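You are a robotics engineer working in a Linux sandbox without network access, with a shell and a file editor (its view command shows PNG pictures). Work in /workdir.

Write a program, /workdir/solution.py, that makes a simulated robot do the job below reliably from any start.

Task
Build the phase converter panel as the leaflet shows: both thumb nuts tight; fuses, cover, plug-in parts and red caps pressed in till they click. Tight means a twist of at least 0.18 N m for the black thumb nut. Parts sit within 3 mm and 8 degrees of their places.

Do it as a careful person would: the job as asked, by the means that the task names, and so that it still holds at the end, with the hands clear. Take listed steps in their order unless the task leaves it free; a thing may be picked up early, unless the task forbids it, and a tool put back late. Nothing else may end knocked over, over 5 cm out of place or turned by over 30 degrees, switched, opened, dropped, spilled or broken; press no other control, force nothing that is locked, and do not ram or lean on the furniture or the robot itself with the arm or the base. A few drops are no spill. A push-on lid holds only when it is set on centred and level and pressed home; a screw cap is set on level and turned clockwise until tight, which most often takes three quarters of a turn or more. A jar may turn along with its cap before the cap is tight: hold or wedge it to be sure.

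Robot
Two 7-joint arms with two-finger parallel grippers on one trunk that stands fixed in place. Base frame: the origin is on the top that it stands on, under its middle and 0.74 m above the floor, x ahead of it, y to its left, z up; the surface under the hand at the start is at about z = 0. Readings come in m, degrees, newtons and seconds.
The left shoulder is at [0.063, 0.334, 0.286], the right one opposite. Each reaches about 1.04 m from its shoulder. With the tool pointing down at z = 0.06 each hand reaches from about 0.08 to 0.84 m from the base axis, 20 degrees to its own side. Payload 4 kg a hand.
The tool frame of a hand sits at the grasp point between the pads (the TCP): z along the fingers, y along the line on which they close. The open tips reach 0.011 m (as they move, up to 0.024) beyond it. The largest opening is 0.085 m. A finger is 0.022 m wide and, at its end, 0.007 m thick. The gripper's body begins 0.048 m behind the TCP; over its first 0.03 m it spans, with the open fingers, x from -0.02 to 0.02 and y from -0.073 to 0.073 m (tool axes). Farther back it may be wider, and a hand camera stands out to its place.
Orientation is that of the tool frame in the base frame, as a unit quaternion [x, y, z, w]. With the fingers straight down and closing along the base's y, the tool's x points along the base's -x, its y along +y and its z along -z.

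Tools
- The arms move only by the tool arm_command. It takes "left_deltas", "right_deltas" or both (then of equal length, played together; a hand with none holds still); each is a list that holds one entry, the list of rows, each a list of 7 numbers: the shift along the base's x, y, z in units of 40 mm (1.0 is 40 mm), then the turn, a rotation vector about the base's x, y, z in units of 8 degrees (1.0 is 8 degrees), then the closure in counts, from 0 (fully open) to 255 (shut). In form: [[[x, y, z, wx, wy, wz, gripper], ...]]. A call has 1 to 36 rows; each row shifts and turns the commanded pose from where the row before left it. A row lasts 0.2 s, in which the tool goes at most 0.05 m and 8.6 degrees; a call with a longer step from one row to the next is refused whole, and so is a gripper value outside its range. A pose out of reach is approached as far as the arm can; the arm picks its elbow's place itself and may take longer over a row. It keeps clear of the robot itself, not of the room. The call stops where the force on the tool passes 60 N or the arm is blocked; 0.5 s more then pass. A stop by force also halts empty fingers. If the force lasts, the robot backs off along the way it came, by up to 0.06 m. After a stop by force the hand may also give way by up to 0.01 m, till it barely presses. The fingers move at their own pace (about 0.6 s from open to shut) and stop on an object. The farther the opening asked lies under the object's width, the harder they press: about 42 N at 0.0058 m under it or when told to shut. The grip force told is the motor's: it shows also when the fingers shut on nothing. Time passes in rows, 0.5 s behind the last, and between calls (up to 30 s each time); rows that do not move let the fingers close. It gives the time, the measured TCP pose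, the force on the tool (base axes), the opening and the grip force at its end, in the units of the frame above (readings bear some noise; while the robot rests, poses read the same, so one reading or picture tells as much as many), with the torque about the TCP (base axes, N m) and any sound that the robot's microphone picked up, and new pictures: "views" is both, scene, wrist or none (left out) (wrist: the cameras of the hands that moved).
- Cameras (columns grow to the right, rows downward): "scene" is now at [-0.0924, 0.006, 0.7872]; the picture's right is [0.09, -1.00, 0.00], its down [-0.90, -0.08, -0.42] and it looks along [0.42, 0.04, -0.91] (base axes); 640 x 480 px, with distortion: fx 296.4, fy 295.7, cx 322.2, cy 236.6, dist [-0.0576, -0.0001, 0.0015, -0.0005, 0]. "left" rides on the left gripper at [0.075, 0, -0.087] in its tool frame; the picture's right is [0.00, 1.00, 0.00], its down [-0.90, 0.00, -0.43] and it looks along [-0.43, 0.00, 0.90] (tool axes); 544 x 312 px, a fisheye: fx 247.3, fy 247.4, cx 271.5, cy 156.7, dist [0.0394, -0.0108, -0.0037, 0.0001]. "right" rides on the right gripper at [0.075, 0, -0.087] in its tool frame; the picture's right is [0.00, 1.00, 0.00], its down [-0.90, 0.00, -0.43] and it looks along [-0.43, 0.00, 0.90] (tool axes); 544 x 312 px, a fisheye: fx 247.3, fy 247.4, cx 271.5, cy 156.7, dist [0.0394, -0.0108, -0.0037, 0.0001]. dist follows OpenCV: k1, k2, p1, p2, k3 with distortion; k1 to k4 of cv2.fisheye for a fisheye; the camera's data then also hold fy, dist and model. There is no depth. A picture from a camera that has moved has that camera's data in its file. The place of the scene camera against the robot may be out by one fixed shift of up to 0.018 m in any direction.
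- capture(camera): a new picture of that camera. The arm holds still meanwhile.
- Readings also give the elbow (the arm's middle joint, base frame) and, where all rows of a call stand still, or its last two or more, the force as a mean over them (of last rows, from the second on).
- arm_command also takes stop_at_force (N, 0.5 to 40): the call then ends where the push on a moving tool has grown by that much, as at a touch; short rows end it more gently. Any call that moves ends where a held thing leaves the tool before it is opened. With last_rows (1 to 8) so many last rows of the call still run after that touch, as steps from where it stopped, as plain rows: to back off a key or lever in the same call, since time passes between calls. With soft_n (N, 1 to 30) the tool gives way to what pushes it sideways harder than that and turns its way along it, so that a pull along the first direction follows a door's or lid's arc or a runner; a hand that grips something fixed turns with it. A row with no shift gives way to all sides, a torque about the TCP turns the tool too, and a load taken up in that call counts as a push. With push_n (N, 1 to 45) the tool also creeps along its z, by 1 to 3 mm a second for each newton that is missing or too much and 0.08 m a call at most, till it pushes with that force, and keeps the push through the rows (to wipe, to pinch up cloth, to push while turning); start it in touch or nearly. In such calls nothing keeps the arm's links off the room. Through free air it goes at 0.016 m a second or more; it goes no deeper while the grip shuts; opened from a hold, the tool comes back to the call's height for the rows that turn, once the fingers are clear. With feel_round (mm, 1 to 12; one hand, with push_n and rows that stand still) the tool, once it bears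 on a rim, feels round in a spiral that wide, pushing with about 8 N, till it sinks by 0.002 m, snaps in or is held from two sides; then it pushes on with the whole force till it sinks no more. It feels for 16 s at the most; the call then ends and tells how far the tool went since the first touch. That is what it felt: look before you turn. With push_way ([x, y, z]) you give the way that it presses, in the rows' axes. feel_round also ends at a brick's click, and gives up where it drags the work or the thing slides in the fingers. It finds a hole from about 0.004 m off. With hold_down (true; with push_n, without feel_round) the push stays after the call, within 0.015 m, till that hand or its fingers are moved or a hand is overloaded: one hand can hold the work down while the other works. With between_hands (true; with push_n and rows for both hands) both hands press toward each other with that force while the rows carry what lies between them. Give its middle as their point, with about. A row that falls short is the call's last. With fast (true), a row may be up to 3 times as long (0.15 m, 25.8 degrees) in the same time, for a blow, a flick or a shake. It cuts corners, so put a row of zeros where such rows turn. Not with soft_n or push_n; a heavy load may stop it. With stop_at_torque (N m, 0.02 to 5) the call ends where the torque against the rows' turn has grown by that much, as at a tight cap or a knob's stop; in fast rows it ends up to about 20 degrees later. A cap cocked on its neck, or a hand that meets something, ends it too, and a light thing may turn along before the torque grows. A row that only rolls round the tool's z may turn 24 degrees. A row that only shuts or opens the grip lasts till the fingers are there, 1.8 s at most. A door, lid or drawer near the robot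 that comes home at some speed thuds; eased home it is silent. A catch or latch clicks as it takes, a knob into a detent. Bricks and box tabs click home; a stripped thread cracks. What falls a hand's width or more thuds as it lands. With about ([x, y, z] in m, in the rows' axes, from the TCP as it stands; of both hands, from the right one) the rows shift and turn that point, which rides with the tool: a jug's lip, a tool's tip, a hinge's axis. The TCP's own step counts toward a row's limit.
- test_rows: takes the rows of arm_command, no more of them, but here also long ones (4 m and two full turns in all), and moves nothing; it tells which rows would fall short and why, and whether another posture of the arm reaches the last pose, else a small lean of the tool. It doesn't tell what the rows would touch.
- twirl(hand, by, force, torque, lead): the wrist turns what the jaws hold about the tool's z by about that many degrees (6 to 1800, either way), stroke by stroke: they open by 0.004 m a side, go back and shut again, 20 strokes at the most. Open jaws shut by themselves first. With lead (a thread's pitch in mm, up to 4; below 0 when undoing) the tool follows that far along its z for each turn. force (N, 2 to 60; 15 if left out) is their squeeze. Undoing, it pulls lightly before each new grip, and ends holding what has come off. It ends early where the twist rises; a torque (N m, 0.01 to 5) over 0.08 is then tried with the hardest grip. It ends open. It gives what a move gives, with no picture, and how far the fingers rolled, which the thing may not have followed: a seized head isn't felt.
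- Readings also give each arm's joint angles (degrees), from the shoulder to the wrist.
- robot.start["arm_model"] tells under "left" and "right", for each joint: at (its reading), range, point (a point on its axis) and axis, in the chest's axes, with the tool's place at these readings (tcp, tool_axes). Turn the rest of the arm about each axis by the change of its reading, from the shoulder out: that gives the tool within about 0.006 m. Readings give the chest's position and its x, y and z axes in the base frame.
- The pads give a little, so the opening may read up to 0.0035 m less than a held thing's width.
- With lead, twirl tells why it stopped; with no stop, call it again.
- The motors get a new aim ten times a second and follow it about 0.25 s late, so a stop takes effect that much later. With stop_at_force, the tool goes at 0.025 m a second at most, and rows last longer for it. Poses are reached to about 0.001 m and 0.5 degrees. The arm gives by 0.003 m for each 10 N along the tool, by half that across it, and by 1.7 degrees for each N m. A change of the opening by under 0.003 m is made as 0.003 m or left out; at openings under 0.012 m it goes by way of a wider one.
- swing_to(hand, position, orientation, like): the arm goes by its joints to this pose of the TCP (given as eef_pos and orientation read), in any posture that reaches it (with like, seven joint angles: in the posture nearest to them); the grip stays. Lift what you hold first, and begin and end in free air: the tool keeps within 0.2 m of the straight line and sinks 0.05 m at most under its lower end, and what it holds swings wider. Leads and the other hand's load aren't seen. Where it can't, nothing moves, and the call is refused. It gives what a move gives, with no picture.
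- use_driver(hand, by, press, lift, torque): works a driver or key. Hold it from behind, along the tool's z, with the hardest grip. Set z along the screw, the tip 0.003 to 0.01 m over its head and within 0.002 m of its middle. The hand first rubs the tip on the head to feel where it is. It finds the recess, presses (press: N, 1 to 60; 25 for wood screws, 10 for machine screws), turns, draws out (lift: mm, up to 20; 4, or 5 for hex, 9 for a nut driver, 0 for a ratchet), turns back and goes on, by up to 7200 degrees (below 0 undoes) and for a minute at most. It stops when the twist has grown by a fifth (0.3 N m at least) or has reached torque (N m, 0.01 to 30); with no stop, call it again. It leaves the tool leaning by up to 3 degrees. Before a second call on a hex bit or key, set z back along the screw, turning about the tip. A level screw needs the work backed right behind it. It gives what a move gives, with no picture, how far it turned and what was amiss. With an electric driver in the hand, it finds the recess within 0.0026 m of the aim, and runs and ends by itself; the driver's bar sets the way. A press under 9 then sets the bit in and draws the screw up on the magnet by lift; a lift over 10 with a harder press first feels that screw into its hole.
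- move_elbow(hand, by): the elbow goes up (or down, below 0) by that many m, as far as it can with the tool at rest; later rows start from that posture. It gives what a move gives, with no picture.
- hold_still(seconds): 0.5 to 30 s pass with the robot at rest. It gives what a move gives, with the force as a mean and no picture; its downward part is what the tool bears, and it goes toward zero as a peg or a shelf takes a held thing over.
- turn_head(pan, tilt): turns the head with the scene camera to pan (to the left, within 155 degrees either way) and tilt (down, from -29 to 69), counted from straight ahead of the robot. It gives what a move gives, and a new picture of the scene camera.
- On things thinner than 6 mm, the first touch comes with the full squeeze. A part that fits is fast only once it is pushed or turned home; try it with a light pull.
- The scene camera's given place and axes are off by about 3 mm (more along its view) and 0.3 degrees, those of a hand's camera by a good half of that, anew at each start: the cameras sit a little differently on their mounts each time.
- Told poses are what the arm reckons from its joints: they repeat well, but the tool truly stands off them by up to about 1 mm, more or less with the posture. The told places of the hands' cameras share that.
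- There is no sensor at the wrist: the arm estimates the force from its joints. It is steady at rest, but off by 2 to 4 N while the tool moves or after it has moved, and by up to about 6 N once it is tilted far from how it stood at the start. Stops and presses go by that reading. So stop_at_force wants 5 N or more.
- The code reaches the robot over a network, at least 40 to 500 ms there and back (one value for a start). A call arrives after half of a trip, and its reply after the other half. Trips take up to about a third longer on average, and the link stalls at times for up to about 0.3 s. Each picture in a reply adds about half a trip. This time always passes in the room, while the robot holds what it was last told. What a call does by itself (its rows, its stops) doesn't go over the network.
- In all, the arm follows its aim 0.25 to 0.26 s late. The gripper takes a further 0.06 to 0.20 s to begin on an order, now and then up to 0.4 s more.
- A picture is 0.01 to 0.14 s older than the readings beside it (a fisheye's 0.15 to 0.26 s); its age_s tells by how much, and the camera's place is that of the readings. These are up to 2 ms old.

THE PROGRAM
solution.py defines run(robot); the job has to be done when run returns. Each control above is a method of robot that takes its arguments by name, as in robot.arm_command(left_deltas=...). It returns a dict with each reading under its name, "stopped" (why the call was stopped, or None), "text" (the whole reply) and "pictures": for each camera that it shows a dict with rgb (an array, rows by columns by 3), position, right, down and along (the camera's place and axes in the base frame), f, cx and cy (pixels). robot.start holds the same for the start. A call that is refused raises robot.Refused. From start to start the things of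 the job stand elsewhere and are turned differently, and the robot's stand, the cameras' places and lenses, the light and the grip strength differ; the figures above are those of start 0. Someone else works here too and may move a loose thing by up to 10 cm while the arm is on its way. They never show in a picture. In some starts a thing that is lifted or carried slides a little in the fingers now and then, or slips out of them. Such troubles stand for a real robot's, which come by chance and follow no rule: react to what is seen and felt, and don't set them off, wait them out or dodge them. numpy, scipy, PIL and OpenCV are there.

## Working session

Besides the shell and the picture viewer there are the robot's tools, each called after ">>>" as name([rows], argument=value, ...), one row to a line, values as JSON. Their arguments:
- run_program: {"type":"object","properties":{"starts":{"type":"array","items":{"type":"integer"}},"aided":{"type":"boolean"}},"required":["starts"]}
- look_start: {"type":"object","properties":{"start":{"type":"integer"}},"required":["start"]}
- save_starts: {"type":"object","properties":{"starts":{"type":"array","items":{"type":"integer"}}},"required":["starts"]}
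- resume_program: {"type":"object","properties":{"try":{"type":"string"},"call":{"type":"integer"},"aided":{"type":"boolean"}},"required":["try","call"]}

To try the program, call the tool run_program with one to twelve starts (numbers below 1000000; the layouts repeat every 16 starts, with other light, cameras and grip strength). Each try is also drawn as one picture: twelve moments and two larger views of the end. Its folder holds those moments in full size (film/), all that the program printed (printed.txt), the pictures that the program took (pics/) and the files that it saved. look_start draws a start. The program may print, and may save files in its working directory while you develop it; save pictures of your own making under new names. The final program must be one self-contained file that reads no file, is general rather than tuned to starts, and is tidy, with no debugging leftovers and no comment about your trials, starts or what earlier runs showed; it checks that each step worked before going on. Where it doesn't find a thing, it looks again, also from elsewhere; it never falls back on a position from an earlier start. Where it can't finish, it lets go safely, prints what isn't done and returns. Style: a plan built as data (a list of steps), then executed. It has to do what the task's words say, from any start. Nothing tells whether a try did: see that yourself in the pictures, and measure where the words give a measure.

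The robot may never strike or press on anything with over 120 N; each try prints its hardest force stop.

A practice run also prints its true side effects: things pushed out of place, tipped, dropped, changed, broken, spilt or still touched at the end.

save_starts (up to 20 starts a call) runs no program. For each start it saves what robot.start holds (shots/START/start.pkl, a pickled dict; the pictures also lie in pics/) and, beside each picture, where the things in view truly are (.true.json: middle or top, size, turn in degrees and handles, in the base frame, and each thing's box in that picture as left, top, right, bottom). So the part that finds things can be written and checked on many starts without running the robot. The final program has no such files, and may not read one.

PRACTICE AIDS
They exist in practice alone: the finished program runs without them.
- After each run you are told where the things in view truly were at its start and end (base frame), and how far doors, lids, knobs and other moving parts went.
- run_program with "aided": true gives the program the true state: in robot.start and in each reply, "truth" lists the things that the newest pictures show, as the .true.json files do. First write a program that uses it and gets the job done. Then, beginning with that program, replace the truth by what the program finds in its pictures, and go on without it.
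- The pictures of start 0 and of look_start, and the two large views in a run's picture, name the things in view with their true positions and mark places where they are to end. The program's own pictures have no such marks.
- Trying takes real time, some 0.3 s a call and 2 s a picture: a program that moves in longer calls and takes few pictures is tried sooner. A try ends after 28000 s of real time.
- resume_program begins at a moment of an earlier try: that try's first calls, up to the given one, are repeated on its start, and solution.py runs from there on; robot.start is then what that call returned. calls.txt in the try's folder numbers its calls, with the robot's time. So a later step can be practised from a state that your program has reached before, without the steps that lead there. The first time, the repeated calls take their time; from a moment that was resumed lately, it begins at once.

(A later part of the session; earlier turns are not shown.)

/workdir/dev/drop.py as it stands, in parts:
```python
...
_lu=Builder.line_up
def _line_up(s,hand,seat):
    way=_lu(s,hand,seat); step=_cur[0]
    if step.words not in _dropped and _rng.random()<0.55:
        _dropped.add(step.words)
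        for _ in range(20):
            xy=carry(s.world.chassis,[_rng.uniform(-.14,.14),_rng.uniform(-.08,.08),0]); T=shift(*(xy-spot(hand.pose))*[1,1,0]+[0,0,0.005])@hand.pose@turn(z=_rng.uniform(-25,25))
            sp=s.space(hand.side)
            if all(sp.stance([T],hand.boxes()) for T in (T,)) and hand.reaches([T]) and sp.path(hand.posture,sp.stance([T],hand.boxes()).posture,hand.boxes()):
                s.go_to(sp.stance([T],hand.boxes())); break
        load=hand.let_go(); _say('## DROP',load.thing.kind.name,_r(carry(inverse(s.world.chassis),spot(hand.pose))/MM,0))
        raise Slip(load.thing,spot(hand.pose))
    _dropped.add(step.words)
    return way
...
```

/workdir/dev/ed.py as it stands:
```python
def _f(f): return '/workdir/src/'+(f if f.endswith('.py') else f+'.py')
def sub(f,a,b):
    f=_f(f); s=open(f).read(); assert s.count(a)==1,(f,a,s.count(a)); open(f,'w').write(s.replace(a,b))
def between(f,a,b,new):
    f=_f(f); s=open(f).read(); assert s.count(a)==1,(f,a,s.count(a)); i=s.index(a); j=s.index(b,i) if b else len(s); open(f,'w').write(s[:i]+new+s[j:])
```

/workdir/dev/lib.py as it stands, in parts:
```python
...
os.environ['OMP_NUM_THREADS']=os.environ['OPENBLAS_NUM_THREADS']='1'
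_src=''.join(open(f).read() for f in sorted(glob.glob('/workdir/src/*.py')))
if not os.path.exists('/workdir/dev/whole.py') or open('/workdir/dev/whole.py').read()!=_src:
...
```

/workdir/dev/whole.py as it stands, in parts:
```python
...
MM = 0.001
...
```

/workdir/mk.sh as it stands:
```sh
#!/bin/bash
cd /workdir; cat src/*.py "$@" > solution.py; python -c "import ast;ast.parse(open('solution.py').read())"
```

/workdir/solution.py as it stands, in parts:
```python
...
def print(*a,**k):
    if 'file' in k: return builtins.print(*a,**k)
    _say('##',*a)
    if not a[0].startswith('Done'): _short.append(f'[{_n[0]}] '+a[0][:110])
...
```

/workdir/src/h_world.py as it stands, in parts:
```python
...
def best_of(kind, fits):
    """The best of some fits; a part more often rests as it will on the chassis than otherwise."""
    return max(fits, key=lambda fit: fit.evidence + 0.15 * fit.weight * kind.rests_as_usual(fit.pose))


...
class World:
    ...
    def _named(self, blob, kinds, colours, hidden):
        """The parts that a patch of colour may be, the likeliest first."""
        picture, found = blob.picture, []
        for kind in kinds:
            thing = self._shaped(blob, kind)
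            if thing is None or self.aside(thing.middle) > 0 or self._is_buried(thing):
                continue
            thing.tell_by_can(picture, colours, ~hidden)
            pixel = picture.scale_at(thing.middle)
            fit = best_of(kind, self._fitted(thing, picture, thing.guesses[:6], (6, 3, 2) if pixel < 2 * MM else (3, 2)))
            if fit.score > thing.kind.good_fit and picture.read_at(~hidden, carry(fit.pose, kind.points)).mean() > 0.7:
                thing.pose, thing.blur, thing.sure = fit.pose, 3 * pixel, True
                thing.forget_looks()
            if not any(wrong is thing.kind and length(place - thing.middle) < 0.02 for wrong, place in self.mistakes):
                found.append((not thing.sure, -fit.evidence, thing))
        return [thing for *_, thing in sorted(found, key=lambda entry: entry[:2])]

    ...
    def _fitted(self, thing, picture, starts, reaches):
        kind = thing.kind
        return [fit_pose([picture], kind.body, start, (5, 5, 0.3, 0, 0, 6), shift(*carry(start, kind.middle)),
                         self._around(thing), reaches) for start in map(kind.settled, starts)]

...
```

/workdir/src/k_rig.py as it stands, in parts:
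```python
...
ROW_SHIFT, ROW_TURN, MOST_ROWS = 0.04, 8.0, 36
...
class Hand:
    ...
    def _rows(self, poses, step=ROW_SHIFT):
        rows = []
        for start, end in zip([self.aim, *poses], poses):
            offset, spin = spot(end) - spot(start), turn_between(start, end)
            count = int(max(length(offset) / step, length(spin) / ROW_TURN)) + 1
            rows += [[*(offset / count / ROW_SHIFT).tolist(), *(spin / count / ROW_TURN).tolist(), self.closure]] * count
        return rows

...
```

```bash
cd /workdir; sed -i 's/def _line_up(s,hand,seat):/def _line_up(s,hand,seat,stance):/; s/way=_lu(s,hand,seat);/way=_lu(s,hand,seat,stance);/' dev/drop.py; ./mk.sh; awk 'length>120{print FILENAME": "FNR": "length}' src/*.py; python -m pyflakes solution.py 2>&1 | head; python -m pycodestyle --max-line-length=120 solution.py 2>&1 | head; python - <<'E'
import ast,re,collections
s=open('/workdir/solution.py').read(); t=ast.parse(s)
names=[]
for n in ast.walk(t):
    if isinstance(n,(ast.FunctionDef,ast.ClassDef)): names.append(n.name)
for n in t.body:
    if isinstance(n,ast.Assign):
        for x in ast.walk(n.targets[0]):
            if isinstance(x,ast.Name): names.append(x.id)
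    if isinstance(n,(ast.Import,ast.ImportFrom)): names+=[(a.asname or a.name) for a in n.names]
for n in ast.walk(t):
    if isinstance(n,ast.Attribute) and isinstance(n.ctx,ast.Store): names.append(n.attr)
print([n for n in set(names) if len(re.findall(r'\b'+n+r'\b',s))<2])
loads={n.attr for n in ast.walk(t) if isinstance(n,ast.Attribute) and isinstance(n.ctx,ast.Load)}
print({n.attr for n in ast.walk(t) if isinstance(n,ast.Attribute) and isinstance(n.ctx,ast.Store)}-loads)
for f in ast.walk(t):
    if isinstance(f,ast.FunctionDef):
        used={n.id for n in ast.walk(f) if isinstance(n,ast.Name) and isinstance(n.ctx,ast.Load)}
        st={n.id for n in ast.walk(f) if isinstance(n,ast.Name) and isinstance(n.ctx,ast.Store)}|{a.arg for a in f.args.args}
        u=[x for x in st-used if not x.startswith('_') and x!='self']
        if u: print(f.name,u)
L=s.split('\n')
for i,l in enumerate(L):
    if l.startswith('# ---') and not L[i-1].startswith('#'):
        k=0
        while L[i-1-k]=='': k+=1
        if k!=2: print('blank',i,k,L[i+1])
print(repr(s[-50:]),len(L))
E
cat src/b_camera.py; sed -n '1,46p;76,160p' src/c_solids.py
```

```text
src/h_world.py: 168: 121
src/k_rig.py: 112: 121
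python3.13: No module named pyflakes
python3.13: No module named pycodestyle
['__post_init__']
set()
blank 277 4 # Solids.  A body is a list of prisms along its z axis; their measures are written in mm.
blank 433 0 # The hand
blank 689 4 # Fitting a body's edges to pictures
'ords for step in left)}.")\n    builder.withdraw()\n' 2597


# ---------------------------------------------------------------------------------------------
# Cameras
# ---------------------------------------------------------------------------------------------

GAMMA = 2.2
RING = np.array([[np.cos(angle), np.sin(angle), 0] for angle in np.radians(range(0, 360, 15))])


class Picture:
    """A picture with its camera.  `hands` and `balls` hold what of the robot may hide some of it."""

    def __init__(self, data, hands=(), balls=()):
        self.rgb = np.asarray(data["rgb"])[..., :3].astype(np.float32)
        self.size = np.array(self.rgb.shape[1::-1])
        self.focal = np.array([data["f"], data.get("fy", data["f"])])
        self.centre = np.array([data["cx"], data["cy"]])
        self.dist = np.asarray(data.get("dist", np.zeros(5)), float)
        self.fisheye = data.get("model") == "fisheye"
        self.hands, self.balls = list(hands), balls
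        self.told = shift(*data["position"])
        axes = np.array([data["right"], data["down"], data["along"]], float).T
        self.told[:3, :3] = Rotation.from_matrix(axes).as_matrix()
        self.pose = self.told
        self.brightness = float(np.percentile(self.rgb[::4, ::4].mean(axis=2), 70))
        self.light = cv2.GaussianBlur((self.rgb / self.brightness) ** GAMMA, (0, 0), 0.6)

    def from_place(self, pose):
        """The same picture, with its camera's place put right."""
        picture = copy(self)
        picture.pose = pose
        vars(picture).pop("ground", None)
        return picture

    def _stretch(self, angle):
        return 1 + np.polyval([*self.dist[3::-1], 0], angle ** 2)

    def _warp(self, flat):
        k1, k2, p1, p2, k3 = self.dist
        a, b = flat[..., 0], flat[..., 1]
        r2 = np.minimum(a * a + b * b, 3.0)
        skew = np.stack([2 * p1 * a * b + p2 * (r2 + 2 * a * a),
                         2 * p2 * a * b + p1 * (r2 + 2 * b * b)], axis=-1)
        return flat * (1 + r2 * (k1 + r2 * (k2 + r2 * k3)))[..., None] + skew

    def project(self, points):
        seen = carry(inverse(self.pose), points)
        if self.fisheye:
            angle = np.minimum(np.arctan2(length(seen[..., :2]), seen[..., 2]), 1.6)
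            flat = unit(seen[..., :2]) * (angle * self._stretch(angle))[..., None]
        else:
            flat = self._warp(seen[..., :2] / np.maximum(seen[..., 2:], 1e-3))
        return flat * self.focal + self.centre

    def rays(self, pixels):
        warped = (np.asarray(pixels, float) - self.centre) / self.focal
        if self.fisheye:
            angle = radius = length(warped)
            for _ in range(5):
                angle = radius / self._stretch(angle)
            sideways, ahead = unit(warped) * np.sin(angle)[..., None], np.cos(angle)
        else:
            sideways, ahead = warped, np.ones(warped.shape[:-1])
            for _ in range(12):
                sideways = sideways + warped - self._warp(sideways)
        return unit(np.concatenate([sideways, ahead[..., None]], axis=-1)) @ self.pose[:3, :3].T

    def on_level(self, pixels, height):
        """Where the pixels' rays meet a level plane."""
        rays = self.rays(pixels)
        reach = (height - self.pose[2, 3]) / np.minimum(rays[..., 2], -1e-3)
        return spot(self.pose) + rays * reach[..., None]

    def shows(self, pixels, margin=2):
        inside = np.all((pixels >= margin) & (pixels <= self.size - 1 - margin), axis=-1)
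        if self.fisheye:
            inside &= length(pixels - self.centre) < self.size[0] / 2 - 4 - margin
        return inside

    def silhouette(self, scene=(), balls=(), grow=0):
        """The pixels that (body, pose) pairs and (x, y, z, radius) balls cover."""
        eye = spot(self.pose)
        shapes = [carry(pose, prism.hull) for body, pose in scene for prism in body]
        shapes += [ball[:3] + ball[3] * unit(np.cross(ball[:3] - eye, RING @ self.pose[:3, :3].T))
                   for ball in balls if length(ball[:3] - eye) > 3 * ball[3]]
        mask = np.zeros(self.rgb.shape[:2], np.uint8)
        for points in shapes:
            points = points[unit(points - eye) @ self.pose[:3, 2] > 0.1]
            if len(points) > 2:
                corners = np.round(self.project(points) * 8).astype(np.int32)
                cv2.fillConvexPoly(mask, cv2.convexHull(corners), 1, shift=3)
        return grown(mask, grow)

    def read_at(self, image, points):
        """An image's values where points show in it; 0 for those out of view."""
        pixels = self.project(points)
        shown = self.shows(pixels) & ((points - spot(self.pose)) @ self.pose[:3, 2] > 0)
        column, row = np.moveaxis(np.round(pixels * shown[..., None]).astype(int), -1, 0)
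        return image[row, column] * shown

    @cached_property
    def pixels(self):
        return np.dstack(np.meshgrid(*map(np.arange, self.size))).astype(float)

    @cached_property
    def ground(self):
        """For each pixel the point of the bench's plane that it shows."""
        few = cv2.resize(self.pixels, None, fx=0.25, fy=0.25, interpolation=cv2.INTER_AREA)
        return cv2.resize(np.clip(self.on_level(few, 0.0), -5, 5), tuple(self.size))

    def scale_at(self, point):
        """Metres to a pixel."""
        return length(point - spot(self.pose)) / self.focal[0]


def sample(image, pixels):
    """The image's values at any array of pixel positions."""
    flat = np.asarray(pixels, np.float32).reshape(-1, 2)
    padded = np.concatenate([flat, np.zeros((256 - len(flat) % 256, 2), np.float32)])
    values = cv2.remap(image, padded.reshape(-1, 256, 2), None, cv2.INTER_LINEAR)
    values = values.reshape(len(padded), *image.shape[2:])[:len(flat)]
    return values.reshape(*np.shape(pixels)[:-1], *image.shape[2:])


def grown(mask, pixels):
    disc = cv2.getStructuringElement(cv2.MORPH_ELLIPSE, (2 * pixels + 1,) * 2)
    return cv2.dilate(mask.astype(np.uint8), disc) > 0


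class Colours:
    """A picture's colours, taken against those of the bare bench around them."""

    def __init__(self, picture, on_bench):
        logs = np.log(np.maximum(cv2.GaussianBlur(picture.rgb, (0, 0), 0.6), 4))
        red, green, blue = cv2.split(logs)
        values = cv2.merge([red - green, blue - green, np.log(np.exp(logs).mean(axis=2))])
        few = values[::4, ::4][on_bench[::4, ::4]] if on_bench.sum() > 500 else values[::4, ::4].reshape(-1, 3)
        counts, reds, blues = np.histogram2d(few[:, 0], few[:, 1], 30, [(-0.3, 0.3)] * 2)
        row, column = np.unravel_index(cv2.GaussianBlur(counts, (3, 3), 0).argmax(), counts.shape)
        usual = length(few[:, :2] - [reds[row] + 0.01, blues[column] + 0.01])
        values -= np.median(few[usual <= max(0.04, usual.min())], axis=0)
        plain = on_bench & (length(values[..., :2]) < 0.06) & (np.abs(values[..., 2] + 0.1) < 0.35)
        sums = cv2.resize(np.dstack([values * plain[..., None], plain.astype(np.float32)]), None,
                          fx=0.125, fy=0.125, interpolation=cv2.INTER_AREA)
        sums = cv2.resize(cv2.GaussianBlur(sums, (0, 0), 3), plain.shape[::-1])
        red, blue, self.level = cv2.split(values - sums[..., :3] / (sums[..., 3:] + 0.03))
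        self.red, self.blue, self.warmth = red, blue, red - blue
        self.hue, self.chroma = np.degrees(np.arctan2(blue, red)), np.hypot(red, blue)

    def _near(self, hue, spread, chroma, level):
        return (np.abs(self.hue - hue) < spread) & (self.chroma > chroma) & (self.level > level)

    def tint(self, name):
        """The pixels of one of the colours that things are known by."""
        pale = self.chroma < 0.3
        return {
            "red": lambda: self._near(0, 15, 0.45, -1.4),
            "brown": lambda: self._near(-28, 13, 0.24, -1.2),
            "amber": lambda: self._near(-52, 16, 0.5, -1.4) & (self.red > 0.42),
            "wood": lambda: self._near(-60, 10, 0.3, -2.0),
            "yellow": lambda: self._near(-80, 10, 0.45, -0.5),
            "green": lambda: self._near(-144, 20, 0.45, -1.3),
            "blue": lambda: self._near(130, 25, 0.33, -1.4),
            "cream": lambda: pale & (self.warmth > 0.03) & (self.level + 1.5 * np.minimum(self.warmth, 0.12) > 0.27),
            "black": lambda: pale & (self.level < -0.7),
            "bench": lambda: (self.chroma < 0.11) & (np.abs(self.level + 0.15) < 0.45),
        }[name]()




# ---------------------------------------------------------------------------------------------
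# Solids.  A body is a list of prisms along its z axis; their measures are written in mm.
# ---------------------------------------------------------------------------------------------

COLOURS = {
    "bench": (128, 130, 126), "plate": (140, 144, 156), "black": (48, 48, 50),
    "gold": (200, 150, 55), "red": (195, 50, 45), "green": (55, 150, 65), "blue": (40, 85, 165),
    "cream": (215, 202, 180), "yellow": (200, 155, 30), "brown": (160, 95, 75),
    "amber": (125, 62, 18), "orange": (225, 115, 45), "steel": (150, 150, 152),
    "grey": (148, 146, 150), "white": (215, 215, 215), "hole": (15, 15, 15),
    "unknown": (np.nan, np.nan, np.nan),
}


class Circle:
    def __init__(self, radius, x=0.0, y=0.0):
        self.radius, self.centre = radius * MM, np.array([x, y]) * MM
        self.points = self.centre + self.radius * RING[:, :2]

    def span(self, origin, rays):
        """Where flat rays enter and leave the outline, and its outward normals there."""
        start = origin - self.centre
        square = np.maximum(np.sum(rays * rays, axis=1), 1e-12)
        middle = -(rays @ start) / square
        half2 = middle ** 2 - (start @ start - self.radius ** 2) / square
        half = np.where(half2 > 0, np.sqrt(np.abs(half2)), -1e3)
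        enter, leave = middle - half, middle + half
        return enter, leave, unit(start + rays * enter[:, None]), unit(start + rays * leave[:, None])

    def rim(self, step):
        """Points along the outline and its direction there."""
        angles = np.linspace(0, 2 * np.pi, max(12, int(2 * np.pi * self.radius / step)), False)
        out = np.column_stack([np.cos(angles), np.sin(angles)])
        return self.centre + self.radius * out, out[:, ::-1] * [-1, 1]

    def corners(self, eye):
        """The points at which upright edges show from the eye."""
        toward = eye - self.centre
        if length(toward) <= self.radius:
            return np.zeros((0, 2))
        angles = np.arctan2(*toward[::-1]) + np.arccos(self.radius / length(toward)) * np.array([1, -1])
        return self.centre + self.radius * np.column_stack([np.cos(angles), np.sin(angles)])


class Prism:
    def __init__(self, outline, low, high, colour, holes=()):
        self.outline, self.holes, self.colour = outline, holes, colour
        self.low, self.high = low * MM, high * MM
        self.middle = np.append(outline.centre, (self.low + self.high) / 2)
        rim = [*outline.points, *outline.rim(0.03)[0]] if np.ptp(outline.points) > 0.2 else outline.points
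        self.hull = np.array([[*point, z] for point in rim for z in (self.low, self.high)])
        self.reach = length(self.hull - self.middle).max()

    def hit(self, origin, rays):
        """How far each ray goes to meet the prism (inf if it misses), and the normal there."""
        climb = np.where(np.abs(rays[:, 2]) < 1e-9, 1e-9, rays[:, 2])
        ends = (np.array([[self.low], [self.high]]) - origin[2]) / climb
        enter, leave, side, _ = self.outline.span(origin[:2], rays[:, :2])
        on_end = ends.min(axis=0) > enter
        enter, leave = np.maximum(enter, ends.min(axis=0)), np.minimum(leave, ends.max(axis=0))
        for hole in self.holes:
            first, last, _, wall = hole.span(origin[:2], rays[:, :2])
            through = (first <= enter) & (enter < last)
            enter, on_end = np.where(through, last, enter), on_end & ~through
            side = np.where(through[:, None], -wall, side)
        normals = np.column_stack([side * ~on_end[:, None], -np.sign(climb) * on_end])
        return np.where((enter < leave) & (enter > 0), enter, np.inf), normals

    def edges(self, eye, step):
        """Points on the prism's edges as the eye sees them, and the edges' directions."""
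        points, ways = [], []
        count = max(1, round((self.high - self.low) / step))
        heights = self.low + (np.arange(count) + 0.5) / count * (self.high - self.low)
        for outline in (self.outline, *self.holes):
            rim, along = outline.rim(step)
            for height in (self.low, self.high) if self.high - self.low > MM / 2 else (self.high,):
                points.append(np.column_stack([rim, np.full(len(rim), height)]))
                ways.append(np.column_stack([along, np.zeros(len(rim))]))
            for corner in outline.corners(eye[:2]) if count > 1 else ():
                points.append(np.column_stack([np.tile(corner, (count, 1)), heights]))
                ways.append(np.tile(UP, (count, 1)))
        return np.concatenate(points), np.concatenate(ways)

    def surface(self, step):
        """Points all over the prism's outside."""
        rim = self.outline.rim(step)[0]
        if isinstance(self.outline, Rect):
            rim = np.concatenate([rim, self.outline.points])
        heights = np.linspace(self.low, self.high, 2 + int((self.high - self.low) / step))
        points = [np.column_stack([rim, np.full(len(rim), height)]) for height in heights]
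        lines = [np.arange(low + step, high - step / 2, step) for low, high in zip(rim.min(axis=0), rim.max(axis=0))]
        inside = np.dstack(np.meshgrid(*lines)).reshape(-1, 2)
        if isinstance(self.outline, Circle):
            inside = inside[length(inside - self.outline.centre) < self.outline.radius]
        points += [np.column_stack([inside, np.full(len(inside), z)]) for z in (self.low, self.high)]
        return np.concatenate(points)


def skin(body, step):
    return np.concatenate([prism.surface(step) for prism in body])


def cast(scene, origin, rays):
    """What rays meet in a scene of (body, pose) pairs.

    Gives each ray's depth, the colour to expect there and the number of the body (-1: none).
    """
    depth = np.full(len(rays), np.inf)
    colour = np.tile(np.array(COLOURS["bench"], float), (len(rays), 1))
    owner = np.full(len(rays), -1)
    for number, (body, pose) in enumerate(scene):
        eye, ways = carry(inverse(pose), origin), rays @ pose[:3, :3]
        for prism in body:
            toward = prism.middle - eye
            near = np.flatnonzero(toward @ toward - (ways @ toward) ** 2 < prism.reach ** 2)
            if not len(near):
                continue
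            reach, normals = prism.hit(eye, ways[near])
            closer = reach < depth[near]
            near = near[closer]
            shade = 0.6 + 0.4 * np.clip(normals[closer] @ pose[2, :3], 0, 1)
            depth[near], owner[near] = reach[closer], number
            colour[near] = shade[:, None] * COLOURS[prism.colour]
            if prism.colour == "amber":  # it mirrors the bench where it is seen at a slant
                gloss = (1 + np.sum(normals[closer] * ways[near], axis=1, keepdims=True)) ** 3
                colour[near] += gloss * (COLOURS["bench"] - colour[near])
    return depth, colour, owner
```

```bash
cd /workdir; sed -n 168p src/h_world.py; sed -n 112p src/k_rig.py; cd dev; python - <<'E'
from ed import *
import glob
sub('h_world.py','''            fit = best_of(kind, self._fitted(thing, picture, thing.guesses[:6], (6, 3, 2) if pixel < 2 * MM else (3, 2)))
''','''            reaches = (6, 3, 2) if pixel < 2 * MM else (3, 2)
            fit = best_of(kind, self._fitted(thing, picture, thing.guesses[:6], reaches))
''')
sub('k_rig.py','''            rows += [[*(offset / count / ROW_SHIFT).tolist(), *(spin / count / ROW_TURN).tolist(), self.closure]] * count
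''','''            row = np.concatenate([offset / ROW_SHIFT, spin / ROW_TURN]) / count
            rows += [[*row.tolist(), self.closure]] * count
''')
F=sorted(glob.glob('/workdir/src/*.py'))
for f in F:
    s=open(f).read().strip('\n')+'\n'+('' if f==F[-1] else '\n\n'); open(f,'w').write(s)
E
cd ..; grep -l crack runs/0*/log.txt; grep -h "thud" runs/029_*/log.txt | cut -c1-110 | grep -v "left the tool"; ./mk.sh dev/dbg.py
```

```text
            fit = best_of(kind, self._fitted(thing, picture, thing.guesses[:6], (6, 3, 2) if pixel < 2 * MM else (3, 2)))
            rows += [[*(offset / count / ROW_SHIFT).tolist(), *(spin / count / ROW_TURN).tolist(), self.closure]] * count
```

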